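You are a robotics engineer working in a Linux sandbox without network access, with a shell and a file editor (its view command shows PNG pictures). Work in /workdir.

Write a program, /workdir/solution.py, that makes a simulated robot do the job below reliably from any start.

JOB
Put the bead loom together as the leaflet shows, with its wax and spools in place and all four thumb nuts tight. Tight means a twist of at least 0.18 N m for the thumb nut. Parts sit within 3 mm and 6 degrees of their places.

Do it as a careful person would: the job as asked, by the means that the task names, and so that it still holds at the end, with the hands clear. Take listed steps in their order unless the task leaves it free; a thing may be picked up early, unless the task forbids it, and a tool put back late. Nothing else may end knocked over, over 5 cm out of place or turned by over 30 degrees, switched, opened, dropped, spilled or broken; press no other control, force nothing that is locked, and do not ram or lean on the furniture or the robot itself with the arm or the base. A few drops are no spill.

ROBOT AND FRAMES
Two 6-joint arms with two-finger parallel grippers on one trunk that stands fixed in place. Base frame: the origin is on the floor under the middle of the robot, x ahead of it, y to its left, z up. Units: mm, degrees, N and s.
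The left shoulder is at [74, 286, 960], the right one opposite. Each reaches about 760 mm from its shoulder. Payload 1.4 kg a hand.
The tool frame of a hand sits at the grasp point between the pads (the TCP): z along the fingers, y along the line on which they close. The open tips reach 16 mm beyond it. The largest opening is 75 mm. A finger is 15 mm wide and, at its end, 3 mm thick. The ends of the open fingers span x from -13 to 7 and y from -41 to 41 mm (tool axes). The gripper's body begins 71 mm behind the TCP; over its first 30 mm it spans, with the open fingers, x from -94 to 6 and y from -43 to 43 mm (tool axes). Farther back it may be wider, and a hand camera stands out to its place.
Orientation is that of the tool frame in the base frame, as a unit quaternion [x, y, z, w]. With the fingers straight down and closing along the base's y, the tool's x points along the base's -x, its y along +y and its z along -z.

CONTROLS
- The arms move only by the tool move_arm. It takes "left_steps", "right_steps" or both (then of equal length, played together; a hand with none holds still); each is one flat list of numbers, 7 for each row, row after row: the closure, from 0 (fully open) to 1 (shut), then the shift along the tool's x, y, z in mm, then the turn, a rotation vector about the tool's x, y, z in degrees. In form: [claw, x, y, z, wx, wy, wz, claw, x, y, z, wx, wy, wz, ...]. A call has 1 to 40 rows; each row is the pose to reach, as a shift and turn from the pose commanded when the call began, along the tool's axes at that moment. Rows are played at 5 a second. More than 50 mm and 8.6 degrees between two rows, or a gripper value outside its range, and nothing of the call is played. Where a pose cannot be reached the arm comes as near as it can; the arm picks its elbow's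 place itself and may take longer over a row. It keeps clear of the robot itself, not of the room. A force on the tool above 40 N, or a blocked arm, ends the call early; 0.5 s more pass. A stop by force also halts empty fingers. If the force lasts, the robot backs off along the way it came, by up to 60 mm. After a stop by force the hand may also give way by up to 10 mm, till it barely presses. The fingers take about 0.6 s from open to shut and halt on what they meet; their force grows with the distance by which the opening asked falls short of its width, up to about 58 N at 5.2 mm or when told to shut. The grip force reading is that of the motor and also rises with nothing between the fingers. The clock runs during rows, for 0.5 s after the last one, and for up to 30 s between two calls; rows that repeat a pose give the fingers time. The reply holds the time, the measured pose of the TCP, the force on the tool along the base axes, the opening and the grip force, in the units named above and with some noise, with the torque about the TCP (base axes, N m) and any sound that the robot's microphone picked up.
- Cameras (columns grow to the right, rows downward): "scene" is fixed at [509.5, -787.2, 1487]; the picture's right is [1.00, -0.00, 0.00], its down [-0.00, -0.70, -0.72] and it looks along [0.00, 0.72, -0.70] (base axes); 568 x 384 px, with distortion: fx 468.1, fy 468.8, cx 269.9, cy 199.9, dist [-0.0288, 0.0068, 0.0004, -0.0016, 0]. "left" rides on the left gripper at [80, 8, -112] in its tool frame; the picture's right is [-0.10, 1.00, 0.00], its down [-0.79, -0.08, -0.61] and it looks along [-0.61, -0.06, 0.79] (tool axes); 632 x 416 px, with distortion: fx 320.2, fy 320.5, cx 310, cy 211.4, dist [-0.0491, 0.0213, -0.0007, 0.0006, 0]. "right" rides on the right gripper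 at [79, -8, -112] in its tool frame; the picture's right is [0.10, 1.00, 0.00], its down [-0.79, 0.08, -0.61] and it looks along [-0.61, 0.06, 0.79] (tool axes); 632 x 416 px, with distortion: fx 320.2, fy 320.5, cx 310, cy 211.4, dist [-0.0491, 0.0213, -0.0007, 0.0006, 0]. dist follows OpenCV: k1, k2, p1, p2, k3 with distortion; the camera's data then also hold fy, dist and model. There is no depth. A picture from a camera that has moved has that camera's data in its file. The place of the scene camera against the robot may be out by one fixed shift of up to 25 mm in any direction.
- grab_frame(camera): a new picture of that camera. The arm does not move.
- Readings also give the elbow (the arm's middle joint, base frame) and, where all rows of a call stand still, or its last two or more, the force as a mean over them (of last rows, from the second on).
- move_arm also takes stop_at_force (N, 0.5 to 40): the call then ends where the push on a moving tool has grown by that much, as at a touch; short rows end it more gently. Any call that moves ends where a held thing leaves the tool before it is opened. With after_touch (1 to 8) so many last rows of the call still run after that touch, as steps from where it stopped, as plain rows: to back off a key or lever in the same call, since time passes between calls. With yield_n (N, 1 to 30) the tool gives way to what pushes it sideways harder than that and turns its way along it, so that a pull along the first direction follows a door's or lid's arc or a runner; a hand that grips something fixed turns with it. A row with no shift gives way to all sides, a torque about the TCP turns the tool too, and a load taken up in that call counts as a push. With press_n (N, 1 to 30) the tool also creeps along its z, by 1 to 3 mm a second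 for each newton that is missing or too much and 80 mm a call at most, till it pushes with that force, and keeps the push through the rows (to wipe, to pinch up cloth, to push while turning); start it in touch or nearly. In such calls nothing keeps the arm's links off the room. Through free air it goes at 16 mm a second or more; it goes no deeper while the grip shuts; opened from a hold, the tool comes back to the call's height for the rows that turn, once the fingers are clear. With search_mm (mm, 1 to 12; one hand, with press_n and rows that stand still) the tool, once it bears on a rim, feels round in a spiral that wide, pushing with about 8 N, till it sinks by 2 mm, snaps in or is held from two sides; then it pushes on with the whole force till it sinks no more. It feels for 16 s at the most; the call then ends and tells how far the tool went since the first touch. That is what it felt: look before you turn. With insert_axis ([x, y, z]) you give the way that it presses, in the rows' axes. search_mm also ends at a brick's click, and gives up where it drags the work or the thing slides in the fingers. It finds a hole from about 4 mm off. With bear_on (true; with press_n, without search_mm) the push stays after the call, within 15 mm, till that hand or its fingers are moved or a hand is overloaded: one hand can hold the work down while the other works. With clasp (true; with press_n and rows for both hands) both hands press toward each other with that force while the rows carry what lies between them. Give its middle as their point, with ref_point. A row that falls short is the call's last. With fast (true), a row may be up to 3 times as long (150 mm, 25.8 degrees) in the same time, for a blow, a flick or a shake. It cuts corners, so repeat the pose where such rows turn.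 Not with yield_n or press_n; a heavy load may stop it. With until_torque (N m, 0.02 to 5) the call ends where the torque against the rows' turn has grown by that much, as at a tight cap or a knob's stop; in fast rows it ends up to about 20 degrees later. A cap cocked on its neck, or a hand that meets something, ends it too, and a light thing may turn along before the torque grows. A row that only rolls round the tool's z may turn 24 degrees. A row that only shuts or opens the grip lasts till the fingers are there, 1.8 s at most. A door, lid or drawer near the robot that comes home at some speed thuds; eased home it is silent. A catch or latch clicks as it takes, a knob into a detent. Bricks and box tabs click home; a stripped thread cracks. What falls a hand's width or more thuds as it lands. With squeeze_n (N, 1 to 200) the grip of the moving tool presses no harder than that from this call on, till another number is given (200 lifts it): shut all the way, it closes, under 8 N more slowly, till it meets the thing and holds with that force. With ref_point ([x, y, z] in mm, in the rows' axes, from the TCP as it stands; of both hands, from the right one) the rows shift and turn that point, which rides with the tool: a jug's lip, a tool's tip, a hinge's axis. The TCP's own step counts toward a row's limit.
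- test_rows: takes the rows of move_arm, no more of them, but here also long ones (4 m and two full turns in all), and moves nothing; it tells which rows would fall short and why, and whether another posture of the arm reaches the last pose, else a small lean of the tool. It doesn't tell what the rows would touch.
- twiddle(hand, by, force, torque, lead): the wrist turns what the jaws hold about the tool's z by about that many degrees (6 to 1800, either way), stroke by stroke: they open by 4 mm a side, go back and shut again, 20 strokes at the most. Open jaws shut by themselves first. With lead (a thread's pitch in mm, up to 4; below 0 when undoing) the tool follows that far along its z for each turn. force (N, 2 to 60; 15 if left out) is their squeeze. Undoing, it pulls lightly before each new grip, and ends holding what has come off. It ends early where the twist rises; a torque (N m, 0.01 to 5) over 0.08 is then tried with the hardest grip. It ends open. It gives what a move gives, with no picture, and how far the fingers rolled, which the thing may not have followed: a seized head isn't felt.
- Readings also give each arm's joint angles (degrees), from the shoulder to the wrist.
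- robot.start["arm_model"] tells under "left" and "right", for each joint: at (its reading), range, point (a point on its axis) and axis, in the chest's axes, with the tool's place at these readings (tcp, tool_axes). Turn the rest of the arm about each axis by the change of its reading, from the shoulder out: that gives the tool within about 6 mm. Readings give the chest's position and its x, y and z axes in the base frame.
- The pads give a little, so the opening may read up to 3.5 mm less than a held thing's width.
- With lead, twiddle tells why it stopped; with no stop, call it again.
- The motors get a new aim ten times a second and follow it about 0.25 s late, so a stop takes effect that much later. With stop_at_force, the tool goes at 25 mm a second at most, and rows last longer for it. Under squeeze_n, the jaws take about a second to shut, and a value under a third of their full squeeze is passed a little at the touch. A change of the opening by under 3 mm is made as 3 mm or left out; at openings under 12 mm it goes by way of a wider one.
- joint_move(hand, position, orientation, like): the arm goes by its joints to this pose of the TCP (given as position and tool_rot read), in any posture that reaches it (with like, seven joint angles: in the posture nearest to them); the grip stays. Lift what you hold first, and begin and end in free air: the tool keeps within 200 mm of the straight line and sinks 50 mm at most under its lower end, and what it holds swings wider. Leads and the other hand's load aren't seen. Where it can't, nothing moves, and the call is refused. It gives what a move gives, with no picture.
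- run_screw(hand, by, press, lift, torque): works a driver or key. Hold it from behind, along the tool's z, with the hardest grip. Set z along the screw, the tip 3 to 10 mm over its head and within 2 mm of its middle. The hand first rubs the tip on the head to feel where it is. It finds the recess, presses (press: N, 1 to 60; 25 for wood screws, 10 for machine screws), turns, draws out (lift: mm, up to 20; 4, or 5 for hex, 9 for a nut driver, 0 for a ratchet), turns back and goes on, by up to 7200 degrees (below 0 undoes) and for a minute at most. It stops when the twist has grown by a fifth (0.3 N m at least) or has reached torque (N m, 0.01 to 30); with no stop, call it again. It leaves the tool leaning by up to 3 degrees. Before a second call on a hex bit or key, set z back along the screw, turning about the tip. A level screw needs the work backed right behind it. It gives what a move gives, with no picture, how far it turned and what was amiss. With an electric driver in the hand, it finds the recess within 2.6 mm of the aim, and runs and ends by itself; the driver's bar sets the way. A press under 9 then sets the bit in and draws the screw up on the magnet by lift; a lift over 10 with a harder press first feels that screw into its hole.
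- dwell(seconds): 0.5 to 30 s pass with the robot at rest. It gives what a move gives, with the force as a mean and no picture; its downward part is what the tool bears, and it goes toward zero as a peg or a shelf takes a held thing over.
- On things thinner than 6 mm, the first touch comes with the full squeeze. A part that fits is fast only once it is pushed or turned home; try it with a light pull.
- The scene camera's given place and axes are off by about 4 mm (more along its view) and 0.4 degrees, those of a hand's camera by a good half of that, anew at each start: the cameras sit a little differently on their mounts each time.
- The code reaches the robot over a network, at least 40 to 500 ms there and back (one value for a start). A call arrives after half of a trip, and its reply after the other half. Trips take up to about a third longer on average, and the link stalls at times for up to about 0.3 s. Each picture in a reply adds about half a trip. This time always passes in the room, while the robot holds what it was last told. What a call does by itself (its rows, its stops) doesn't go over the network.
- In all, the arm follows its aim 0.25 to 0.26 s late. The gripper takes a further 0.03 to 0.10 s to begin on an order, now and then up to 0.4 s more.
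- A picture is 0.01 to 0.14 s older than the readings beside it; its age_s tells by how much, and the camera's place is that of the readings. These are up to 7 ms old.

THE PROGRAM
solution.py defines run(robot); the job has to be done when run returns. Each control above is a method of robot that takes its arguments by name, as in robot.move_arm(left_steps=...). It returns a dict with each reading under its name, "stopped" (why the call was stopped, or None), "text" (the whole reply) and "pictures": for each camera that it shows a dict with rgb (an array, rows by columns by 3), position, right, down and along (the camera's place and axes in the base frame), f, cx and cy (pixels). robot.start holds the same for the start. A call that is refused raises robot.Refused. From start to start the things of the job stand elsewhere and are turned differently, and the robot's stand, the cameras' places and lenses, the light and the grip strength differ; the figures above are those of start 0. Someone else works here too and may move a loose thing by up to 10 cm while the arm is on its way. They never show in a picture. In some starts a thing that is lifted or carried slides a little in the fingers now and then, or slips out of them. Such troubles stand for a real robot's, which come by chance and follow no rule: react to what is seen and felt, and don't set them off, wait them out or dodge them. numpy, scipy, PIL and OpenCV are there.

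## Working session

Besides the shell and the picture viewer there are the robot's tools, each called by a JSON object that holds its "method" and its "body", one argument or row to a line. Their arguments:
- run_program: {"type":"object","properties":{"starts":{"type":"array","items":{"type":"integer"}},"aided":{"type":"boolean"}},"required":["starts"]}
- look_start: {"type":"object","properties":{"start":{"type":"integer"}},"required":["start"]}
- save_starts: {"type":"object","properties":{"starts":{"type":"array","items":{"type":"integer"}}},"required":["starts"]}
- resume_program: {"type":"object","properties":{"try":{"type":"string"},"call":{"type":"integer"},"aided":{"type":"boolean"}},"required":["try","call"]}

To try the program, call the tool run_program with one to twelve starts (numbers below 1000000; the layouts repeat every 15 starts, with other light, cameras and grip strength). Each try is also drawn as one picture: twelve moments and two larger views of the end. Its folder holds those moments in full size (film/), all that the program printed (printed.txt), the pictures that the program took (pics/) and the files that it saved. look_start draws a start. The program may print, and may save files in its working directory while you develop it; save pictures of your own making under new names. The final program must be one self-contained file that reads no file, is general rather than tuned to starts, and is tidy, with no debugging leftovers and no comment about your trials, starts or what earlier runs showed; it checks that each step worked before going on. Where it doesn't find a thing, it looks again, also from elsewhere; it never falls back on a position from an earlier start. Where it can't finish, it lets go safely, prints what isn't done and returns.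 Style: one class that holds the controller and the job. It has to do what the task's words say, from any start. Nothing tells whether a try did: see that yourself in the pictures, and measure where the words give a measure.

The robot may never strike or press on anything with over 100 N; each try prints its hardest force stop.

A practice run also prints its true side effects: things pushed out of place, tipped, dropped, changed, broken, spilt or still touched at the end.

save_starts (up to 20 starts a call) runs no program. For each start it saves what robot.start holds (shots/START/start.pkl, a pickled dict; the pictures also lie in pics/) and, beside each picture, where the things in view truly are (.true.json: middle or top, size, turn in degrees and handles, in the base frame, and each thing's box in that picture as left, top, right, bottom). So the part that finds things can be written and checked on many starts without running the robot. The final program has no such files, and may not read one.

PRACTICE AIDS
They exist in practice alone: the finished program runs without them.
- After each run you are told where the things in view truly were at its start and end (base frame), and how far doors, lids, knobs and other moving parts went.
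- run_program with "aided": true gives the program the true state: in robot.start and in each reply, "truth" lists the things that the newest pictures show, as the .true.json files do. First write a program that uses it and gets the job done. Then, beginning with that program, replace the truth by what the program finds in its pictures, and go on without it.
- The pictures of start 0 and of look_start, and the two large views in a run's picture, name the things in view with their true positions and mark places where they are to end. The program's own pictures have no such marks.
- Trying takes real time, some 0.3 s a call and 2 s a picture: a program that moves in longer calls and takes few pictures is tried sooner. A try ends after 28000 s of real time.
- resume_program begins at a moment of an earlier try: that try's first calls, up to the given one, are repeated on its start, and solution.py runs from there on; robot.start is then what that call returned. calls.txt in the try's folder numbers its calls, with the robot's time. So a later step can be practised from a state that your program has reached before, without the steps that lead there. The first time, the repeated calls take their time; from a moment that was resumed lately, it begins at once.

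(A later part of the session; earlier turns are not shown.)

```bash
cd /workdir && cat src/40_filter.py && cat dev/q9.py dev/q8.py
```

```text
# --------------------------------------------------------------------------------------- filter

COUNTS = dict(bed=1, leaflet=1, rest=1, side=2, comb=2, roller=2, spool=2, wax=1, nut=4)
SLOTS = dict(left=slice(0, 42), right=slice(42, 84), scene=slice(84, 90))
# How a part may slide between the pads, in its own axes.
SLIDE = np.array([1.0, 0.15, 1.0, 0.3, 1.5, 0.3])
# How far a hand may stray from where it is believed to be.
STRAY = np.array([4.0, 4.0, 4.0, 1.0, 1.0, 1.0])
GROUND = np.array([[[x, y, TABLE] for y in range(-700, 701, 10)] for x in range(100, 801, 10)])


def on_table(millimetres, degrees):
    """The spread of a part that stands level."""
    return np.array([millimetres, millimetres, 0.15, 0.05, 0.05, degrees])


def new_world(start):
    """All that is believed: the arms' and cameras' errors, then six numbers for each part's pose."""
    spread = np.r_[ARM_SPREAD, ARM_SPREAD, 15, 15, 15, 0.4, 0.4, 0.4, np.zeros(6 * sum(COUNTS.values()))]
    world = Record(arms={hand: read_arm(start, hand) for hand in HANDS}, parts=[], fitted=[], read={}, opening={}, tints={},
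                   unmounted=list(HANDS), bare=np.zeros(GROUND.shape[:2], bool),
                   mean=np.r_[ARM_ERRORS, ARM_ERRORS, np.zeros(len(spread) - 2 * len(ARM_ERRORS))], cov=np.diag(spread ** 2))
    note_readings(world, start)
    world.mounts = {hand: inverse(world.read[hand]) @ read_picture(start["pictures"][hand]).given for hand in HANDS}
    world.mounts["scene"] = read_picture(start["pictures"]["scene"]).given
    for kind, count in COUNTS.items():
        for _ in range(count):
            first = SLOTS["scene"].stop + 6 * len(world.parts)
            world.parts.append(Record(kind=kind, model=SHAPES[kind], slot=slice(first, first + 6), parent=None,
                                      base=np.eye(4), known=False, seen=False, fit=None, misses=0, turned=0.0))
    world.bed, world.leaflet, world.rest = world.parts[:3]
    return world


def note_readings(world, reply):
    """Takes in the arms' readings; the farther an arm has moved, the less its remainder tells."""
    for hand in HANDS:
        read = pose(Rotation.from_quat(reply[hand + "_tool_rot"]).as_matrix(), reply[hand + "_position"])
        way = untwist(inverse(world.read.get(hand, read)) @ read)
        kept = np.exp(-np.linalg.norm(way[:3]) / 250 - np.linalg.norm(way[3:]) / 50)
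        slot = np.arange(len(world.mean))[SLOTS[hand]][REMAINDER]
        world.mean[slot] *= kept
        world.cov[slot] *= kept
        world.cov[:, slot] *= kept
        world.cov[slot, slot] += (1 - kept ** 2) * ARM_SPREAD[REMAINDER] ** 2
        world.read[hand], world.opening[hand] = read, reply[hand + "_grip_width"]


def where(world, thing, state=None):
    """The true pose of a part or of a hand's tool, as believed or for given states."""
    state = world.mean if state is None else state
    if thing is None:
        return np.eye(4)
    if isinstance(thing, str):
        return true_tool(world.arms[thing], state[..., SLOTS[thing]], world.read[thing])
    return where(world, thing.parent, state) @ thing.base @ twist(state[..., thing.slot])


def camera_pose(world, camera, state=None):
    errors = (world.mean if state is None else state)[..., SLOTS[camera]]
    if camera == "scene":
        return world.mounts[camera] @ twist(errors)
    return where(world, camera, state) @ world.mounts[camera] @ twist(errors[..., MOUNT])


def platform(world):
    """Points all over the top of the platform on which the arms stand."""
    return PLATFORM_TOP + np.mean([world.mean[SLOTS[hand]][BASE][:3] for hand in HANDS], axis=0)


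def linearised(function, state):
    """A pose that depends on the state, and how it changes in its own axes (6 x n)."""
    poses = function(state + 0.001 * np.eye(len(state) + 1, len(state), -1))
    return poses[0], untwist(inverse(poses[0]) @ poses[1:]).T / 0.001


def set_part(world, part, parent, base, spread):
    """Believes anew that a part has this pose in its parent's frame."""
    part.parent, part.base, part.known, part.misses = parent, base, True, 0
    world.mean[part.slot] = world.cov[part.slot] = world.cov[:, part.slot] = 0
    loosen(world, part, spread)


def loosen(world, part, spread):
    world.cov[part.slot, part.slot] += np.diag(np.square(spread))


def lose(world, part, last=None):
    """Gives up the belief in where a part is; its last place is kept as a hint."""
    set_part(world, part, None, where(world, part) if last is None else last, np.zeros(6))
    part.known, part.seen, part.misses = False, False, 1


def hand_over(world, part, parent):
    """From now on the part moves with another parent; what is known of its pose is kept."""
    base, rates = linearised(lambda state: inverse(where(world, parent, state)) @ where(world, part, state), world.mean)
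    world.cov[part.slot] = rates @ world.cov
    world.cov[:, part.slot] = world.cov @ rates.T
    part.parent, part.base, world.mean[part.slot] = parent, base, 0


def fit_in(world, part, seat):
    """From now on the part sits on the bed; unless it is a nut that has yet to be turned, it counts as a piece of it."""
    set_part(world, part, world.bed, seat, [0.6, 0.6, 0.4, 0.2, 0.2, 0.2])
    if part.kind != "nut" or part.turned:
        world.parts = [other for other in world.parts if other is not part]
        world.fitted.append(part)
        world.bed.model = joined(world.bed.model, part.model, seat)


def absorb(world, relative, fit, limit=np.inf):
    """Updates the belief by a match, unless it surprises by more than the limit; tells whether it did."""
    state = world.mean
    for _ in range(3):
        predicted, rates = linearised(relative, state)
        miss = untwist(inverse(fit.pose) @ predicted) + rates @ (world.mean - state)
        spread = rates @ world.cov @ rates.T
        softened = np.linalg.inv(np.eye(6) + fit.curvature @ spread)
        pull = softened @ (fit.slope - fit.curvature @ miss)
        state = world.mean + world.cov @ rates.T @ pull
    if pull @ spread @ pull > limit:
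        return False
    world.mean = state
    world.cov = world.cov - world.cov @ rates.T @ softened @ fit.curvature @ rates @ world.cov
    world.cov = (world.cov + world.cov.T) / 2
    return True


def fit_fingers(world, view, hand):
    """Finds how the camera sits on its mount from where it sees its own fingers."""
    def relative(state):
        return inverse(world.mounts[hand] @ twist(state[..., SLOTS[hand]][..., MOUNT]))

    placed, rates = linearised(relative, world.mean)
    bare = Record(**{**vars(view), "blocked": np.zeros_like(view.blocked)})
    fit = match(bare, finger_shape(world.opening[hand]), placed, rates @ world.cov @ rates.T, [])
    return bool(fit and fit.support > 0.45 and absorb(world, relative, fit))


def prepare(world, picture, camera):
    """A picture with its colours sorted, and the hands and their platform masked out."""
    view = read_picture(picture)
    view.camera = camera
    if camera in HANDS:
        world.read[camera] = view.given @ inverse(world.mounts[camera])
    back = inverse(camera_pose(world, camera))
    hulls = [carry(back @ where(world, hand), hull) for hand in HANDS for hull in hand_hulls(world.opening[hand])]
    view.blocked = cv2.dilate(silhouette(view, hulls + [carry(back, platform(world))]), np.ones((5, 5), np.uint8)) > 0
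    if camera not in world.tints:
        world.tints[camera] = table_tint(view, inverse(back))
    sort_colours(view, world.tints[camera])
    pixels = project(view, carry(back, GROUND.reshape(-1, 3)))
    seen = np.flatnonzero(in_sight(view, pixels))
    columns, rows = np.round(pixels[seen]).astype(int).T
    world.bare.flat[seen] |= view.colours["table"][rows, columns] > 0.9
    return view


def match_part(world, view, part, leeway):
    """Matches a part where it is believed to be, give or take the leeway."""
    def relative(state):
        return inverse(camera_pose(world, view.camera, state)) @ where(world, part, state)

    def box(model, at):
        pixels = project(view, carry(at, model.corners))
        return pixels.min(axis=0) - 15, pixels.max(axis=0) + 15

    placed, rates = linearised(relative, world.mean)
    back, (low, high), others = inverse(camera_pose(world, view.camera)), box(part.model, placed), []
    for other in world.parts:
        if other.known and other is not part:
            at = back @ where(world, other)
            first, last = box(other.model, at)
            if (first < high).all() and (last > low).all():
                others.append((other.model, at, part.parent not in HANDS and other.parent not in HANDS))
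    search = "edges" if part.parent is not None or (part is world.bed and world.fitted) else "colours"
    return relative, match(view, part.model, placed, rates @ world.cov @ rates.T + np.diag(np.square(leeway)), others, search)


def align_colours(world, view):
    """Where the camera's place among the parts is much in doubt, lays them all at once on the picture's colours."""
    def relative(state):
        return inverse(camera_pose(world, view.camera, state)) @ where(world, parts[0], state)

    parts = [part for part in world.parts if part.known and part.parent not in HANDS]
    if len(parts) < 2:
        return
    placed, rates = linearised(relative, world.mean)
    spread = rates @ world.cov @ rates.T
    if np.trace(spread[:3, :3]) < 12.0 ** 2:
        return
    layout = [(part.model, inverse(where(world, parts[0])) @ where(world, part)) for part in parts]
    placed = placed @ twist(coarse_search(placed, spread, lambda poses, _: sum(
        colour_fit(view, model, poses @ at).score for model, at in layout)))
    agreeing = [carry(at, model.inside) for model, at in layout if colour_fit(view, model, placed @ at).score > 0.4]
    if len(agreeing) > 1:
        points = np.vstack(agreeing)
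        change = pixel_change(view, placed, points[in_sight(view, project(view, carry(placed, points)))]).reshape(-1, 6)
        absorb(world, relative, Record(pose=placed, curvature=change.T @ change / len(change) / 2.0 ** 2, slope=np.zeros(6)))


def align_edges(world, view, parts):
    """Where the edges of the parts in a hand's view fit badly, tries whether all fit after one shift of the hand."""
    def relative(state):
        return inverse(camera_pose(world, view.camera, state)) @ where(world, fixed[0], state) @ anchor

    back, fixed = inverse(camera_pose(world, view.camera)), [part for part in parts if part.parent not in HANDS]
    solids = [(part.model, back @ where(world, part)) for part in parts]
    edges = [(visible_edges(view, model, at, solids, 7.0), at) for part, (model, at) in zip(parts, solids) if part.parent not in HANDS]
    if sum(len(found[0]) for found, _ in edges) < 60:
        return
    placed = back @ where(world, view.camera)
    points = np.vstack([carry(inverse(placed) @ at, found[0]) for found, at in edges])
    normals = np.vstack([found[2] for found, _ in edges])
    before = edge_fit(view, placed, points, normals, 2)
    if before > 0.52:
        return
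    anchor = inverse(where(world, fixed[0])) @ where(world, view.camera)
    rates = linearised(relative, world.mean)[1]
    change = edge_search(view, placed, points, normals, rates @ world.cov @ rates.T + np.diag(np.square(STRAY)))
    placed = placed @ twist(change)
    TRACE("align", before, edge_fit(view, placed, points, normals, 2), change, len(points))
    if edge_fit(view, placed, points, normals, 2) > max(before + 0.08, 0.42):
        slopes = np.einsum("na,nai->ni", normals, pixel_change(view, placed, points))
        fit = Record(pose=placed, curvature=slopes.T @ slopes / len(slopes), slope=np.zeros(6))
        if not absorb(world, relative, fit, limit=9):
            slot = np.arange(len(world.mean))[SLOTS[view.camera]][REMAINDER]
            world.cov[slot, slot] += np.square(STRAY)
            absorb(world, relative, fit)


def follow_load(world, view, part):
    """Measures how a part sits in the hand: as before, unless it fits clearly better after a slide."""
    trials = [(doubt, *match_part(world, view, part, doubt * SLIDE)) for doubt in (0.3, 2.0, 5.0)]
    trials = [trial for trial in trials if trial[2]]
    if trials:
        usual = trials[0][2].count
        doubt, relative, part.fit = max(trials, key=lambda t: t[2].support * min(t[2].count / usual, 1) ** 0.5 - 0.012 * t[0])
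        part.seen = part.fit.support > 0.33 and colour_fit(view, part.model, part.fit.pose).bare < 0.3
        if part.seen:
            loosen(world, part, doubt * SLIDE)
            absorb(world, relative, part.fit)
        TRACE("load", [(t[0], round(t[2].support, 2), t[2].count) for t in trials], doubt)


def follow_parts(world, view):
    """Matches all known parts that the view should show, the largest first."""
    def area(part):
        hulls = [carry(inverse(camera_pose(world, view.camera)) @ where(world, part), hull) for hull in part.model.hulls]
        return np.count_nonzero(silhouette(view, hulls) & ~view.blocked) if part.known else 0

    align_colours(world, view)
    by_size = sorted(((area(part), part) for part in world.parts), key=lambda item: -item[0])
    if view.camera in HANDS:
        align_edges(world, view, [part for size, part in by_size if size >= 60 and part is not world.leaflet])
    for size, part in by_size:
        part.seen, part.fit = False, None
        if part.parent == view.camera:
            follow_load(world, view, part)
        if size < 60 or part.parent in HANDS or part is world.leaflet:
            part.seen |= part.known and part is world.leaflet
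            continue
        leeway = on_table(0.8, 0.5)
        relative, part.fit = match_part(world, view, part, leeway)
        if not part.fit:
            continue
        colours = colour_fit(view, part.model, part.fit.pose)
        if part.fit.support > 0.3 and colours.bare < 0.3:
            if not absorb(world, relative, part.fit, limit=16):
                loosen(world, part, 2 * leeway)
                absorb(world, relative, part.fit)
            part.seen, part.misses = True, 0
        elif colours.seen > 0.5 and (colours.bare > 0.3 or part.fit.support < 0.2):
            part.misses += 1


def candidates(world, view, kind, taken):
    """Where the view shows a part of this kind standing on the table, outside the taken pixels."""
    model, found = world.bed.model if kind == "bed" else SHAPES[kind], []
    for place in likely_places(view, camera_pose(world, view.camera), kind, model, taken):
        if kind in ("bed", "rest") and abs(wrap(heading(place) - heading(where(world, getattr(world, kind))))) > 90:
            place = place @ turn(Z, 180.0)
        placed, rates = linearised(lambda state: inverse(camera_pose(world, view.camera, state)) @ place, world.mean)
        spread = rates @ world.cov @ rates.T + np.diag(on_table(3 + model.body[0] / 12, 5.0) ** 2)
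        back = inverse(camera_pose(world, view.camera))
        others = [(part.model, back @ where(world, part), False) for part in world.parts if part.seen]
        fit = match(view, model, placed, spread, others, "colours")
        if fit:
            colours = colour_fit(view, model, fit.pose)
            whole = colours.seen > (0.55 if kind in ("bed", "leaflet") else 0.85)
            TRACE(view, kind, place, fit, colours)
            apart = kind == "leaflet" or (colours.other > 0.7 and colours.table > 0.35 and colours.bare < 0.15)
            if whole and apart and fit.support > 0.5 and colours.own > 0.5:
                found.append(Record(kind=kind, place=place, fit=fit, quality=fit.support + colours.score))
    return found


def discover(world, view, kinds):
    """Looks for parts that aren't known yet, or aren't where they were believed to be."""
    def taken():
        back = inverse(camera_pose(world, view.camera))
        hulls = [carry(back @ where(world, part), hull) for part in world.parts if part.seen for hull in part.model.hulls]
        return cv2.dilate(silhouette(view, hulls), np.ones((3, 3), np.uint8)) > 0

    def owner(find):
        free = [p for p in world.parts if p.kind == find.kind and not p.seen and p.parent not in HANDS]
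        away = {id(p): np.linalg.norm(where(world, p)[:2, 3] - find.place[:2, 3]) for p in free if p.known}
        close = [p for p in free if p.known and away[id(p)] < 20 + p.model.body[1]]
        missed = [p for p in free if p.known and p.misses and away[id(p)] < 150]
        return min(close or missed or [p for p in free if not p.known], key=lambda p: away.get(id(p), 0), default=None)

    for group in (["bed"], ["leaflet"], ["rest"], ["side"], ["comb", "roller"], ["spool", "wax", "nut"]):
        if not any(p.kind in group and p.kind in kinds and not p.seen for p in world.parts):
            continue
        finds = [find for kind in group if kind in kinds or kind != "roller" for find in candidates(world, view, kind, taken())]
        for find in sorted(finds, key=lambda find: -find.quality):
            covered = silhouette(view, [carry(find.fit.pose, hull) for hull in SHAPES[find.kind].hulls]) > 0
            part = owner(find)
            if part is None or taken()[covered].mean() > 0.4:
                continue
            set_part(world, part, None, find.place, on_table(40.0, 0.1 if part.model.round else 15.0))
            absorb(world, lambda state: inverse(camera_pose(world, view.camera, state)) @ where(world, part, state), find.fit)
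            part.seen, part.fit = True, find.fit


def recheck(world, view, part):
    """Looks whether a lost part sits on one of its seats or, if it is a roller, still on the rest."""
    places, last = [(world.bed, seat) for seat in free_seats(world, part.kind)], where(world, part)
    if part.kind == "roller":
        places += [(world.rest, slot) for slot in vacant(world, "roller", world.rest, REST_SLOTS)]
    for parent, place in places:
        set_part(world, part, parent, place, [3.0 if parent is world.rest else 1.0, 1.0, 0.7, 0.3, 0.5, 0.5])
        relative, fit = match_part(world, view, part, np.zeros(6))
        colours = fit and colour_fit(view, part.model, fit.pose)
        if fit and fit.count > 40 and fit.support > (0.42 if parent is world.rest else 0.5) and colours.own > 0.5 and colours.seen > 0.6:
            absorb(world, relative, fit)
            return fit_in(world, part, place) if parent is world.bed else None
    lose(world, part, last)


def TRACE(*a):
    pass
from lib import *
from scipy.optimize import least_squares
D=pickle.load(open('/tmp/D.pkl','rb'))
def loads(arm,joints):
    nominal, points, axes = forward(arm, joints)
    hand = carry(nominal, [-43.0, 0.0, -130.0]); load = np.zeros(joints.shape)
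    for centre, mass, carried_by in ((hand, 1.2, 6), (points[..., 3, :], 0.8, 3), (points[..., 2, :], 1.2, 2)):
        lever = (np.cross(centre[..., None, :] - points, -Z) * axes).sum(-1) / 100
        load[..., :carried_by] += mass * lever[..., :carried_by]
    return load
def jac(arm,q):
    T,P,A=forward(arm,q); return T,np.concatenate([np.cross(A,T[:,None,:3,3]-P)*np.pi/180,A],-1).transpose(0,2,1)
def model(kind,arm,e,g,R,J,L):
    q=J+e[OFFSET]+e[SAG]*L+e[PLAY]*np.tanh(5*L); N=forward(arm,J)[0]
    base=shift(arm.base)@twist(e[BASE])@shift(-arm.base)
    if kind=='plain': return base@forward(arm,q)[0]@inverse(N)@R
    T,Jm=jac(arm,q); goal=base@T
    def gap(T): return np.c_[goal[:,:3,3]-T[:,:3,3],Rotation.from_matrix(goal[:,:3,:3]@T[:,:3,:3].transpose(0,2,1)).as_rotvec(degrees=True)]
    w=np.r_[1,1,1,[np.exp(g[1])*4]*3]
    if kind.startswith('dls'):
        for _ in range(int(kind[3:])):
            T,Jm=jac(arm,q); A=Jm*w[:,None]
            q=q+(A.transpose(0,2,1)@np.linalg.solve(A@A.transpose(0,2,1)+np.exp(2*g[0])*np.eye(6),(gap(T)*w)[...,None]))[...,0]
    if kind in('clip','scale'):
        dq=np.linalg.solve(Jm,gap(T)[...,None])[...,0]; lim=5*np.exp(g[0])
        q=q+(np.clip(dq,-lim,lim) if kind=='clip' else dq*np.minimum(1,lim/np.abs(dq).max(1))[:,None])
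    if kind.startswith('ramp'):
        a=np.clip((g[0]*10+62-J[:,2])/20,0,1); b=np.clip((45-J[:,2])/15,0,2)
        outer=shift(R[:,:3,3])@turn(arm.axes[0],J[:,0]); s=e[STRETCH]*b[:,None]+(e[REMAINDER]*a[:,None] if kind=='ramp2' else 0)
        return goal@inverse(N)@outer@twist(s)@inverse(outer)@R
    return forward(arm,q)[0]@inverse(N)@R
for key in [('023_start4','right'),('015,019','right'),('020,021,022','left')]:
    arm,mount,home,I,R,C=D[key]; J=joints_for(arm,R)[0]
    keep=[0]
    for i in range(1,len(J)):
        if np.abs(J[keep]-J[i]).max(1).min()>2: keep.append(i)
    I,R,C,J=I[keep],R[keep],C[keep],J[keep]; L=loads(arm,J)
    for kind in ('plain','ramp1','ramp2','dls1','dls3','clip','scale'):
        S=np.maximum(ARM_SPREAD.copy(),1e-3); S[18:21]=30; S[REMAINDER]=S[STRETCH]
        def res(x):
            e=ARM_ERRORS+x[:42]*S
            return untwist(inverse(model(kind,arm,e,x[42:],R,J,L))@C@inverse(mount@twist(e[MOUNT])))
        f=lambda x: np.r_[(res(x)/[1,1,1,.25,.25,.25]).ravel(),x[:42],x[42:]/2]
        o=least_squares(f,np.zeros(44),loss='soft_l1',f_scale=3,max_nfev=60); r=res(o.x); e=ARM_ERRORS+o.x[:42]*S; st=J[:,2]<60
        print(key,kind,'cost %.0f'%o.cost,'rms',r[~st].std(0).round(1),'stretched',np.sqrt((r[st]**2).mean(0)).round(1),'g',o.x[42:].round(2),e[OFFSET].round(1),e[BASE].round(1),flush=True)
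from show import *
from scipy.optimize import least_squares
def dataset(runs):
    """looks with true camera poses, the believed world laid on the truth by the parts"""
    out={h:[] for h in HANDS}
    for run in runs:
        d,log,bel,n0=load_run(run)
        W=pickle.load(open(sorted(glob.glob(d+'/ck_*.pkl'),key=lambda f:int(f.split('_')[-1][:-4]))[-1],'rb'))['world']
        for i,(cam,C,parts) in (bel or {}).items():
            if cam not in HANDS or i<12-n0 or log[i][0]!='grab_frame': continue
            r=log[i][2]; p=r['pictures'][cam]; G=pose(Rotation.from_matrix(np.transpose([p['right'],p['down'],p['along']])).as_matrix(),p['position'])
            good=[q for q in parts if q[2] and q[0] not in('leaflet',) and q[3] and q[3]>.5 and q[1][2,3]<770]
            if not (any(q[0] in('bed','rest','side') for q in good) or len(good)>=2): continue
            pairs=[]
            for q in parts:
                T=[t for t in r['truth'] if KIND.get(t['name'])==q[0] and q[0]!='leaflet']
                if T:
                    t=min(T,key=lambda t:np.linalg.norm(np.array(t['centre'][:2])-q[1][:2,3]))
                    if np.linalg.norm(np.array(t['centre'][:2])-q[1][:2,3])<20 and q[2] and q[1][2,3]<770: pairs.append((q[1][:2,3],t['centre'][:2]))
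            if not pairs: continue
            a,b=map(np.array,zip(*pairs)); off=np.r_[(b-a).mean(0),0]
            out[cam].append((i+n0,G@inverse(W.mounts[cam]),shift(off)@C))
    return W,{h:[np.array(x) for x in zip(*v)] for h,v in out.items()}
if __name__=='__main__':
  D={}
  for runs in sys.argv[1:]:
    W,data=dataset(runs.split(',')); st=load_run(runs.split(',')[0])[1][0][2]; w0=new_world(st)
    for h in HANDS:
        I,R,C=data[h]; arm=W.arms[h]; J=joints_for(arm,R)[0]; use=J[:,2]>62
        D[runs,h]=(arm,W.mounts[h],w0.read[h],I,R,C)
        def res(e): return untwist(inverse(true_tool(arm,e,R))@C@inverse(W.mounts[h]@twist(e[MOUNT])))
        S=ARM_SPREAD.copy(); S[REMAINDER]=1e-3; S[STRETCH]=1e-3; S=np.maximum(S,1e-3); S[18:21]=30
        f=lambda x: np.r_[(res(ARM_ERRORS+x*S)[use]/[1,1,1,.25,.25,.25]).ravel(),x]
        x=least_squares(f,np.zeros(42),loss='soft_l1',f_scale=2).x; e=ARM_ERRORS+x*S
        T0=w0.read[h]; err=lambda T:(true_tool(arm,e,T)-T)[:3,3].round(1)
        print('=====',runs,h,'offset',e[OFFSET].round(1),'base',e[BASE].round(1),'n',use.sum(),'\n   error at start',T0[:3,3].round(),err(T0),'at bed',err(shift(where(W,W.bed)[:3,3]+60*Z)@pointing(0)),'at (450,0,800)',err(shift([450,0,800])@pointing(0)))
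  pickle.dump(D,open('/tmp/D.pkl','wb'))
```

```bash
cd /workdir && cat src/50_planning.py
```

```text
# ------------------------------------------------------------------------------------- planning

CELL, MAP_CORNER, MAP_SHAPE = 2.0, np.array([-200.0, -1000.0]), (650, 1000)
MARGINS = (2.0, 4.0, 7.0, 14.0, 30.0)
RELAY_COST, STROKE_STEP, NUT_OPENING = 9.0, 4.0, 38.0


def cells(points):
    index = np.round((points[..., :2] - MAP_CORNER) / CELL).astype(int)
    return np.clip(index[..., 0], 0, MAP_SHAPE[0] - 1), np.clip(index[..., 1], 0, MAP_SHAPE[1] - 1)


def height_maps(world, without=None):
    """How high a point has to stay over each spot to keep each margin from the robot and the parts that stand still."""
    hulls = [platform(world)]
    for part in world.parts:
        if not part.known or part.parent in HANDS or part is without:
            continue
        at = where(world, part)
        if part.kind == "leaflet":
            slope = np.tan(np.radians(LEAFLET_SLOPE))
            hulls += [carry(at, box_corners([-215, y, 0], [215, 200, min((y + 8) * slope, 270)])) for y in range(-4, 150, 4)]
        else:
            hulls += [carry(at, hull) for hull in part.model.hulls]
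    heights = np.zeros(MAP_SHAPE, np.float32)
    for hull in sorted(hulls, key=lambda hull: hull[:, 2].max()):
        outline = np.round((hull[:, 1::-1] - MAP_CORNER[::-1]) / CELL * 8).astype(np.int32)
        cv2.fillConvexPoly(heights, cv2.convexHull(outline), float(hull[:, 2].max()), shift=3)
    discs = [cv2.getStructuringElement(cv2.MORPH_ELLIPSE, (2 * int(margin / CELL) + 1,) * 2) for margin in MARGINS]
    return np.array([np.maximum(cv2.dilate(heights, disc) + 0.7 * margin, TABLE + 1) for disc, margin in zip(discs, MARGINS)])


def hand_points(opening):
    """Points all over the fingers, the gripper's body, the wrist and the camera, in the tool frame."""
    points = [skin([-94, -44, -101], [6, 44, -71], 9), skin([72, -20, -130], [94, 20, -106], 12),
              skin([-10, -6, -135], [72, 6, -120], 12)]
    points += [ring(np.array([-44.0, 0, z]), Z, 33, 16)[0] for z in range(-110, -240, -14)]
    for z in np.r_[16:-5:-4, -10:-72:-7]:
        back, thickness = (np.interp(-z, -FINGER[:, 0], FINGER[:, i]) for i in (1, 2))
        outline = skin([back, 0, -1], [FINGER_FRONT, thickness, 1], 7)
        outline = np.unique(outline * [1, 1, 0], axis=0) + [0, opening / 2, z]
        points += [outline, outline * [1, -1, 1]]
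    return np.vstack(points)


def part_points(kind):
    corners = SHAPES[kind].corners
    return skin(corners.min(axis=0), corners.max(axis=0), 7)


def room(maps, poses, points):
    """For each pose, how many of the margins all the points keep."""
    kept = []
    for some in np.array_split(poses, 1 + len(poses) // 300):
        placed = carry(some, points)
        rows, columns = cells(placed)
        kept.append(sum((placed[..., 2] > layer[rows, columns]).all(axis=-1).astype(int) for layer in maps))
    return np.concatenate(kept)


def reading_for(world, hand, goals, rounds=3):
    """What the arm has to read for its tool to be truly at the goals."""
    reads = goals
    for _ in range(rounds):
        reads = reads @ inverse(true_tool(world.arms[hand], world.mean[SLOTS[hand]], reads)) @ goals
    return reads


def effort(world, hand, maps, tools, points, lift):
    """How hard it is to come down by lift to each tool pose: infinite if out of reach or in the way of things."""
    arm, flat = world.arms[hand], tools.reshape(-1, 4, 4)
    costs = np.full(len(flat), np.inf)
    near = np.flatnonzero(joints_for(arm, flat)[1] > -25)
    if len(near):
        reads = reading_for(world, hand, flat[near], 1)
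        joints, slack = joints_for(arm, reads)
        slack = np.minimum(slack, joints_for(arm, shift(lift * Z) @ reads)[1])
        near, strain = near[slack > 2], (8 / np.maximum(slack, 2) + stretched(joints))[slack > 2]
        if len(near):
            costs[near] = np.array([np.inf, 4, 1.2, 0.3, 0, 0])[room(maps, flat[near], points)] + strain
    return costs.reshape(tools.shape[:-2])


def grips_for(kind):
    """The ways to hold a part: tool poses in its frame, the points between the pads, costs, and its width there."""
    width, top, depth, offsets = {
        "wax": (32.0, 20.0, 11.0, {0: 0}), "spool": (27.0, 39.3, 20.0, {0: 0}), "nut": (27.0, NUT_HEIGHT, 11.0, {0: 0}),
        "side": (18.3, SIDE_HEIGHT, 24.0, {0: 1, 22: 0, -22: 0.2, 45: 2, -45: 2}),
        "comb": (22.0, COMB_HEIGHT, 9.3, {0: 0, 14: 0.2, -14: 0.2, 28: 1, -28: 1, 44: 3, -44: 3}),
        "roller": (26.0, 13.0, 22.0, {0: 0, 10: 0.1, -10: 0.1, 20: 0.5, -20: 0.5})}[kind]
    poses, pads, costs = [], [], []
    for lean in (-20, -10, 0, 8, 14, 20, 26, 32, 38, 44, 50, 55):
        for offset, cost in offsets.items():
            pads.append([offset, 0, top - depth / 2])
            poses.append(shift([offset, 0, top - depth]) @ fingertips(lean, min(depth / 2, 8)))
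            costs.append((lean / 35) ** 2 + cost)
    return Record(poses=np.array(poses), pads=np.array(pads), costs=np.array(costs), width=width)


def fingertips(lean, bite):
    """The leaning tool with its lowest point at height zero, and its pads over the origin that far from their tips."""
    tool = pointing(0, lean)
    sunk = carry(tool, [[FINGER_FRONT - 0.5, 0, 16], [-7, 0, 16]])[:, 2].min()
    return shift([-carry(tool, [-3, 0, 16 - bite])[0], 0, -sunk]) @ tool


def same_as(kind):
    """The turns that leave a part looking the same."""
    if SHAPES[kind].round:
        return turn(Z, np.arange(0, 360, 12.0))
    flips = turn(Z, [0.0, 180.0])
    return (flips[:, None] @ turn(X, np.arange(-40, 41, 10.0))).reshape(-1, 4, 4) if kind == "roller" else flips


def approaches(kind, width):
    """The ways to meet a part, as (turn, opening, cost): squarely, or askew so that the closing fingers set it straight."""
    ways = [(np.eye(4), width + 18, 0.0)]
    for sign in (-1, 1):
        if kind == "side":
            ways += [(turn(X, sign * angle), width + 18 + angle / 2, (angle / 11) ** 2) for angle in (8, 16, 23, 30)]
        if kind == "comb":
            ways += [(turn(Z, sign * angle), min(width + 18 + 0.8 * angle, FULL_OPENING), angle / 8) for angle in (15, 30, 42, 52)]
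    return ways


def taking(world, hand, kind, at, maps, maps_without):
    """For each grip on a part at this pose: the least cost to take it so, the tool's pose in its frame, the opening."""
    grips, alike = grips_for(kind), same_as(kind)[:, None]
    costs, tools, openings = [], [], []
    for askew, opening, cost in approaches(kind, grips.width):
        swung = alike @ shift(grips.pads) @ askew @ shift(-grips.pads)
        efforts = effort(world, hand, maps, at @ swung @ grips.poses, hand_points(opening), 25) + cost
        if cost:
            free = room(maps_without, (shift(6 * Z) @ at @ swung).reshape(-1, 4, 4), part_points(kind)).reshape(efforts.shape)
            efforts += np.array([8, 3, 1, 0, 0, 0])[free]
        costs += list(efforts)
        tools += list(swung @ grips.poses)
        openings += [opening] * len(alike)
    best, each = np.argmin(costs, axis=0), np.arange(len(grips.poses))
    return Record(costs=np.array(costs)[best, each] + grips.costs, tools=np.array(tools)[best, each], openings=np.array(openings)[best])


def putting(world, hand, kind, at, maps, lift):
    """For each grip: the least cost to set a part down at this pose, and the tool's pose in that frame."""
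    grips = grips_for(kind)
    tools = same_as(kind)[:, None] @ grips.poses
    efforts = effort(world, hand, maps, at @ tools, hand_points(grips.width + 7), lift)
    return Record(costs=efforts.min(axis=0), tools=tools[efforts.argmin(axis=0), np.arange(len(grips.poses))])


def strokes_for(world, maps, seat):
    """The hand and the longest clockwise run of tool poses, relative to a nut on this seat, with which to turn it."""
    angles, best = -np.arange(0, 720, STROKE_STEP), Record(worth=0, hand=None, tools=[])
    for hand in HANDS:
        for lean in (0, 10, 20, 28, 36, 44):
            tools = turn(Z, angles) @ shift((NUT_HEIGHT - 7.5) * Z) @ fingertips(lean, 4)
            fine = np.tile(effort(world, hand, maps, seat @ tools[:len(angles) // 2], hand_points(NUT_OPENING), 8) < 6.1, 2)
            for first in np.flatnonzero(fine[1:] & ~fine[:-1]) + 1:
                run = tools[first:first + np.argmin(np.append(fine[first:], False))]
                if len(run) * (1 - lean / 100) > best.worth:
                    best = Record(worth=len(run) * (1 - lean / 100), hand=hand, tools=run)
    return best


def seats(kind):
    """Where parts of this kind belong, in the bed's frame."""
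    both, sides_top = (-1, 1), BED_TOP + SIDE_HEIGHT
    return {"wax": [standing(0, 0, 0, BED_TOP)], "spool": [standing(i * PEG_X, 0, 0, BED_TOP) for i in both],
            "side": [standing(0, j * STUD_Y, 0, BED_TOP) for j in both],
            "roller": [standing(i * NOTCH_X, 0, 90, BED_TOP + NOTCH_FLOOR + AXLE_RADIUS) for i in both],
            "comb": [standing(i * STUD_X, 0, 90, sides_top) for i in both],
            "nut": [standing(i * STUD_X, j * STUD_Y, 0, sides_top + COMB_HEIGHT + NUT_TRAVEL) for i in both for j in both]}[kind]


REST_SLOTS = [shift([0, side * REST_AXLE_X, REST_AXLE_HEIGHT]) for side in (-1, 1)]
# How far above its seat a part first meets what guides it there.
ENTRY = dict(wax=RING_TOP - BED_TOP, spool=PEG_TOP - BED_TOP, side=STUD_TOP - BED_TOP,
             roller=SIDE_HEIGHT - NOTCH_FLOOR + 8, comb=STUD_TOP - BED_TOP - SIDE_HEIGHT,
             nut=STUD_TOP - BED_TOP - SIDE_HEIGHT - COMB_HEIGHT - NUT_TRAVEL)


def vacant(world, kind, parent, places):
    taken = [part.base[:2, 3] for part in world.fitted + world.parts if part.kind == kind and part.parent is parent]
    return [place for place in places if all(np.linalg.norm(place[:2, 3] - other) > 10 for other in taken)]


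def free_seats(world, kind):
    return vacant(world, kind, world.bed, seats(kind))


def free_spots(world, kind, maps, count):
    """Some poses for a part where the table has been seen bare and nothing stands near."""
    draws = np.random.default_rng(0)
    x, y, yaw = draws.uniform([230, -480, 0], [560, 480, 180], (1500, 3)).T
    spots = shift(np.c_[x, y, np.full(len(x), TABLE + RESTING_HEIGHT.get(kind, 0.0))]) @ turn(Z, yaw)
    index = np.round((carry(spots, SHAPES[kind].around[0])[..., :2] - GROUND[0, 0, :2]) / 10).astype(int)
    inner = cv2.erode(world.bare.astype(np.uint8), np.ones((5, 5), np.uint8), borderValue=0) > 0
    spots = spots[inner[np.maximum(index[..., 0], 0), index[..., 1]].all(axis=1)]
    return spots[np.argsort(-room(maps, shift(3 * Z) @ spots, part_points(kind)), kind="stable")[:count]] if len(spots) else spots


def cheapest_move(part, takes, puts, parent, place):
    """The best hand and grip, given the costs of both hands at both ends."""
    costs = np.array([takes[hand].costs + puts[hand].costs for hand in HANDS])
    side, grip = np.unravel_index(np.argmin(costs), costs.shape)
    take, put, grips = takes[HANDS[side]], puts[HANDS[side]], grips_for(part.kind)
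    return Record(cost=costs[side, grip], urgency=put.costs[grip], hand=HANDS[side], part=part, parent=parent, place=place,
                  take=take.tools[grip], opening=take.openings[grip], grip=grips.poses[grip], put=put.tools[grip],
                  width=grips.width, takes=takes, puts=puts)


def relays(world, move, maps):
    """The moves that set a part on a free spot, from where another grip or the other hand can take it on."""
    kind = move.part.kind
    for spot in free_spots(world, kind, maps, 40):
        downs = {hand: putting(world, hand, kind, spot, maps, 25) for hand in HANDS}
        relay = cheapest_move(move.part, move.takes, downs, None, spot)
        relay.cost += 4 + min((downs[hand].costs + grips_for(kind).costs + move.puts[hand].costs).min() for hand in HANDS)
        yield relay


def hooks(half, top):
    """Poses of the shut fingers just outside a part's face that lies this far along x, and what each costs."""
    points, tools, costs = hand_points(SHUT), [], []
    for yaw, skew, lean, roll in product((0, 90, 180, 270), (-20, 0, 20), (0, 20, 32, 44, 52, 58), (-90, 0, 90)):
        tool = pointing(yaw + skew, lean, roll)
        tips = carry(tool, points[points[:, 2] > -20])
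        rise = 4.5 - tips[:, 2].min()
        low = tips[tips[:, 2] + rise < top + 3]
        tools.append(shift([half + 6 - low[:, 0].min(), -low[:, 1].mean(), rise]) @ tool)
        costs.append((lean / 50) ** 2 + abs(skew) / 15)
    return np.array(tools), np.array(costs)


def drags(world, move, maps, at, depth=2):
    """The moves that shift a flat part along the table with the fingertips, so that it can be taken afterwards."""
    kind, (length, width, _, top) = move.part.kind, move.part.model.body
    for face, half in ((0, length), (90, width), (180, length), (270, width)):
        tools, strain = hooks(half, top)
        tools = turn(Z, face) @ tools
        for distance in (60, 115):
            way = at @ shift(np.linspace(0, -distance, 6)[:, None] * turn(Z, face)[:3, 0])
            crowding = np.array([np.inf, 6, 3, 1.5, 0.5, 0])[room(maps, shift(3 * Z) @ way, part_points(kind))].max()
            costs = np.array([effort(world, hand, maps, way[:, None] @ tools, hand_points(SHUT), 20).max(axis=0) for hand in HANDS])
            side, best = np.unravel_index(np.argmin(costs + strain), costs.shape)
            cost = 1 + costs[side, best] + strain[best] + crowding
            if np.isfinite(cost):
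                takes = {hand: taking(world, hand, kind, way[-1], maps, maps) for hand in HANDS}
                onward = [cheapest_move(move.part, takes, move.puts, None, None)]
                if onward[0].cost > RELAY_COST and depth > 1:
                    onward += drags(world, move, maps, way[-1], depth - 1)
                yield Record(cost=cost + min(option.cost for option in onward), hand=HANDS[side], part=move.part,
                             parent=None, place=way[-1], take=tools[best], opening=SHUT, grip=None)


def plan_move(world, kind):
    """The next move for a loose part of this kind: to a seat, or to a better spot if no grip serves at both ends."""
    maps, free, moves = height_maps(world), free_seats(world, kind), []
    puts = [{hand: putting(world, hand, kind, where(world, world.bed) @ seat, maps, ENTRY[kind] + 8) for hand in HANDS} for seat in free]
    for part in world.parts:
        if part.kind == kind and part.known and part.parent is not world.bed:
            without = height_maps(world, part)
            takes = {hand: taking(world, hand, kind, where(world, part), maps, without) for hand in HANDS}
            moves.append([cheapest_move(part, takes, put, world.bed, seat) for put, seat in zip(puts, free)])
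    shares = [[row[seat] for row, seat in zip(moves, order)] for order in permutations(range(len(free)), len(moves))]
    share = min(shares, key=lambda share: sum(min(move.cost, 3 * RELAY_COST) for move in share))
    for move in sorted(share, key=lambda move: move.cost - 2 * min(move.urgency, RELAY_COST)):
        if move.cost > RELAY_COST:
            without = height_maps(world, move.part)
            options = [move, *relays(world, move, without)]
            if kind == "comb":
                options += drags(world, move, without, where(world, move.part))
            move = min(options, key=lambda option: option.cost)
        if np.isfinite(move.cost):
            break
    return move


def alike_tools(kind, in_hand):
    """The tool's poses in a place's frame that set a held part there."""
    alike = same_as(kind)
    if SHAPES[kind].round:
        alike = turn(Z, np.arange(0, 360, 2.0))
    elif kind == "roller":
        alike = (turn(Z, [0.0, 180.0])[:, None] @ turn(X, np.arange(-90, 90, 2.0))).reshape(-1, 4, 4)
    return alike @ inverse(in_hand)


def departure(kind, placed):
    """How far a part is from a place, given its pose in that place's frame: sideways, upwards and in degrees."""
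    axis = 2 if SHAPES[kind].round else 0
    angle = np.degrees(np.arccos(min(abs(placed[axis, axis]), 1.0)))
    return np.linalg.norm(placed[:2, 3]), placed[2, 3], angle if kind == "roller" else max(angle, tilt(placed))


def joint_path(arm, corners, step, turn_step):
    """Tool poses along straight lines in joint space, no farther apart than the steps."""
    path = []
    for first, last in zip(corners, corners[1:]):
        fine = forward(arm, np.linspace(first, last, 9))[0]
        ways = untwist(inverse(fine[:-1]) @ fine[1:])
        count = 8 * max(np.linalg.norm(ways[:, :3], axis=1).max() / step, np.linalg.norm(ways[:, 3:], axis=1).max() / turn_step)
        path.append(forward(arm, np.linspace(first, last, 2 + int(count))[1:])[0])
    return np.concatenate(path)


def route(world, hand, maps, points, start, goal):
    """The corners (joint angles) of a short and clear way between two poses as the arm reads them, or None."""
    arm, draws = world.arms[hand], np.random.default_rng(0)
    first, last = joints_for(arm, np.array([start, goal]))[0]
    ups = [np.array([0, -raised, 0, 0, 0, 0]) for raised in (0.0, 8.0, 18.0, 32.0)]
    ways = [[first, first + up, last + down, last] for up in ups for down in ups]
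    for _ in range(40):
        tuck = draws.normal([0, -20, 15, 0, 0, 0], [4, 12, 20, 15, 10, 10])
        ways.append([first, first + ups[1], first + tuck, last + tuck, last + ups[1], last])
    best, lowest = None, np.inf
    for number, corners in enumerate(ways):
        corners = [corner for corner, before in zip(corners, [None] + corners) if before is None or np.abs(corner - before).max() > 1e-6]
        if len(corners) < 2:
            return [first, last]
        if number >= len(ups) ** 2 and lowest < 60:
            break
        inner = np.array(corners[1:-1]).reshape(-1, 6)
        if ((inner < arm.limits[:, 0] + 2) | (inner > arm.limits[:, 1] - 2)).any():
            continue
        path = joint_path(arm, corners, 12.0, 4.0)
        if len(path) * 0.15 < lowest:
            tools = true_tool(arm, world.mean[SLOTS[hand]], path)
            rising = np.cumprod(np.diff(path[:, 2, 3], prepend=start[2, 3]) > 5) * (np.arange(len(path)) < 3)
            kept = np.maximum(room(maps, tools, points), rising)
            cost = len(path) * 0.15 + np.array([np.inf, 40, 12, 4, 1, 0])[kept].sum()
            if cost < lowest:
                best, lowest = corners, cost
    return best
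```

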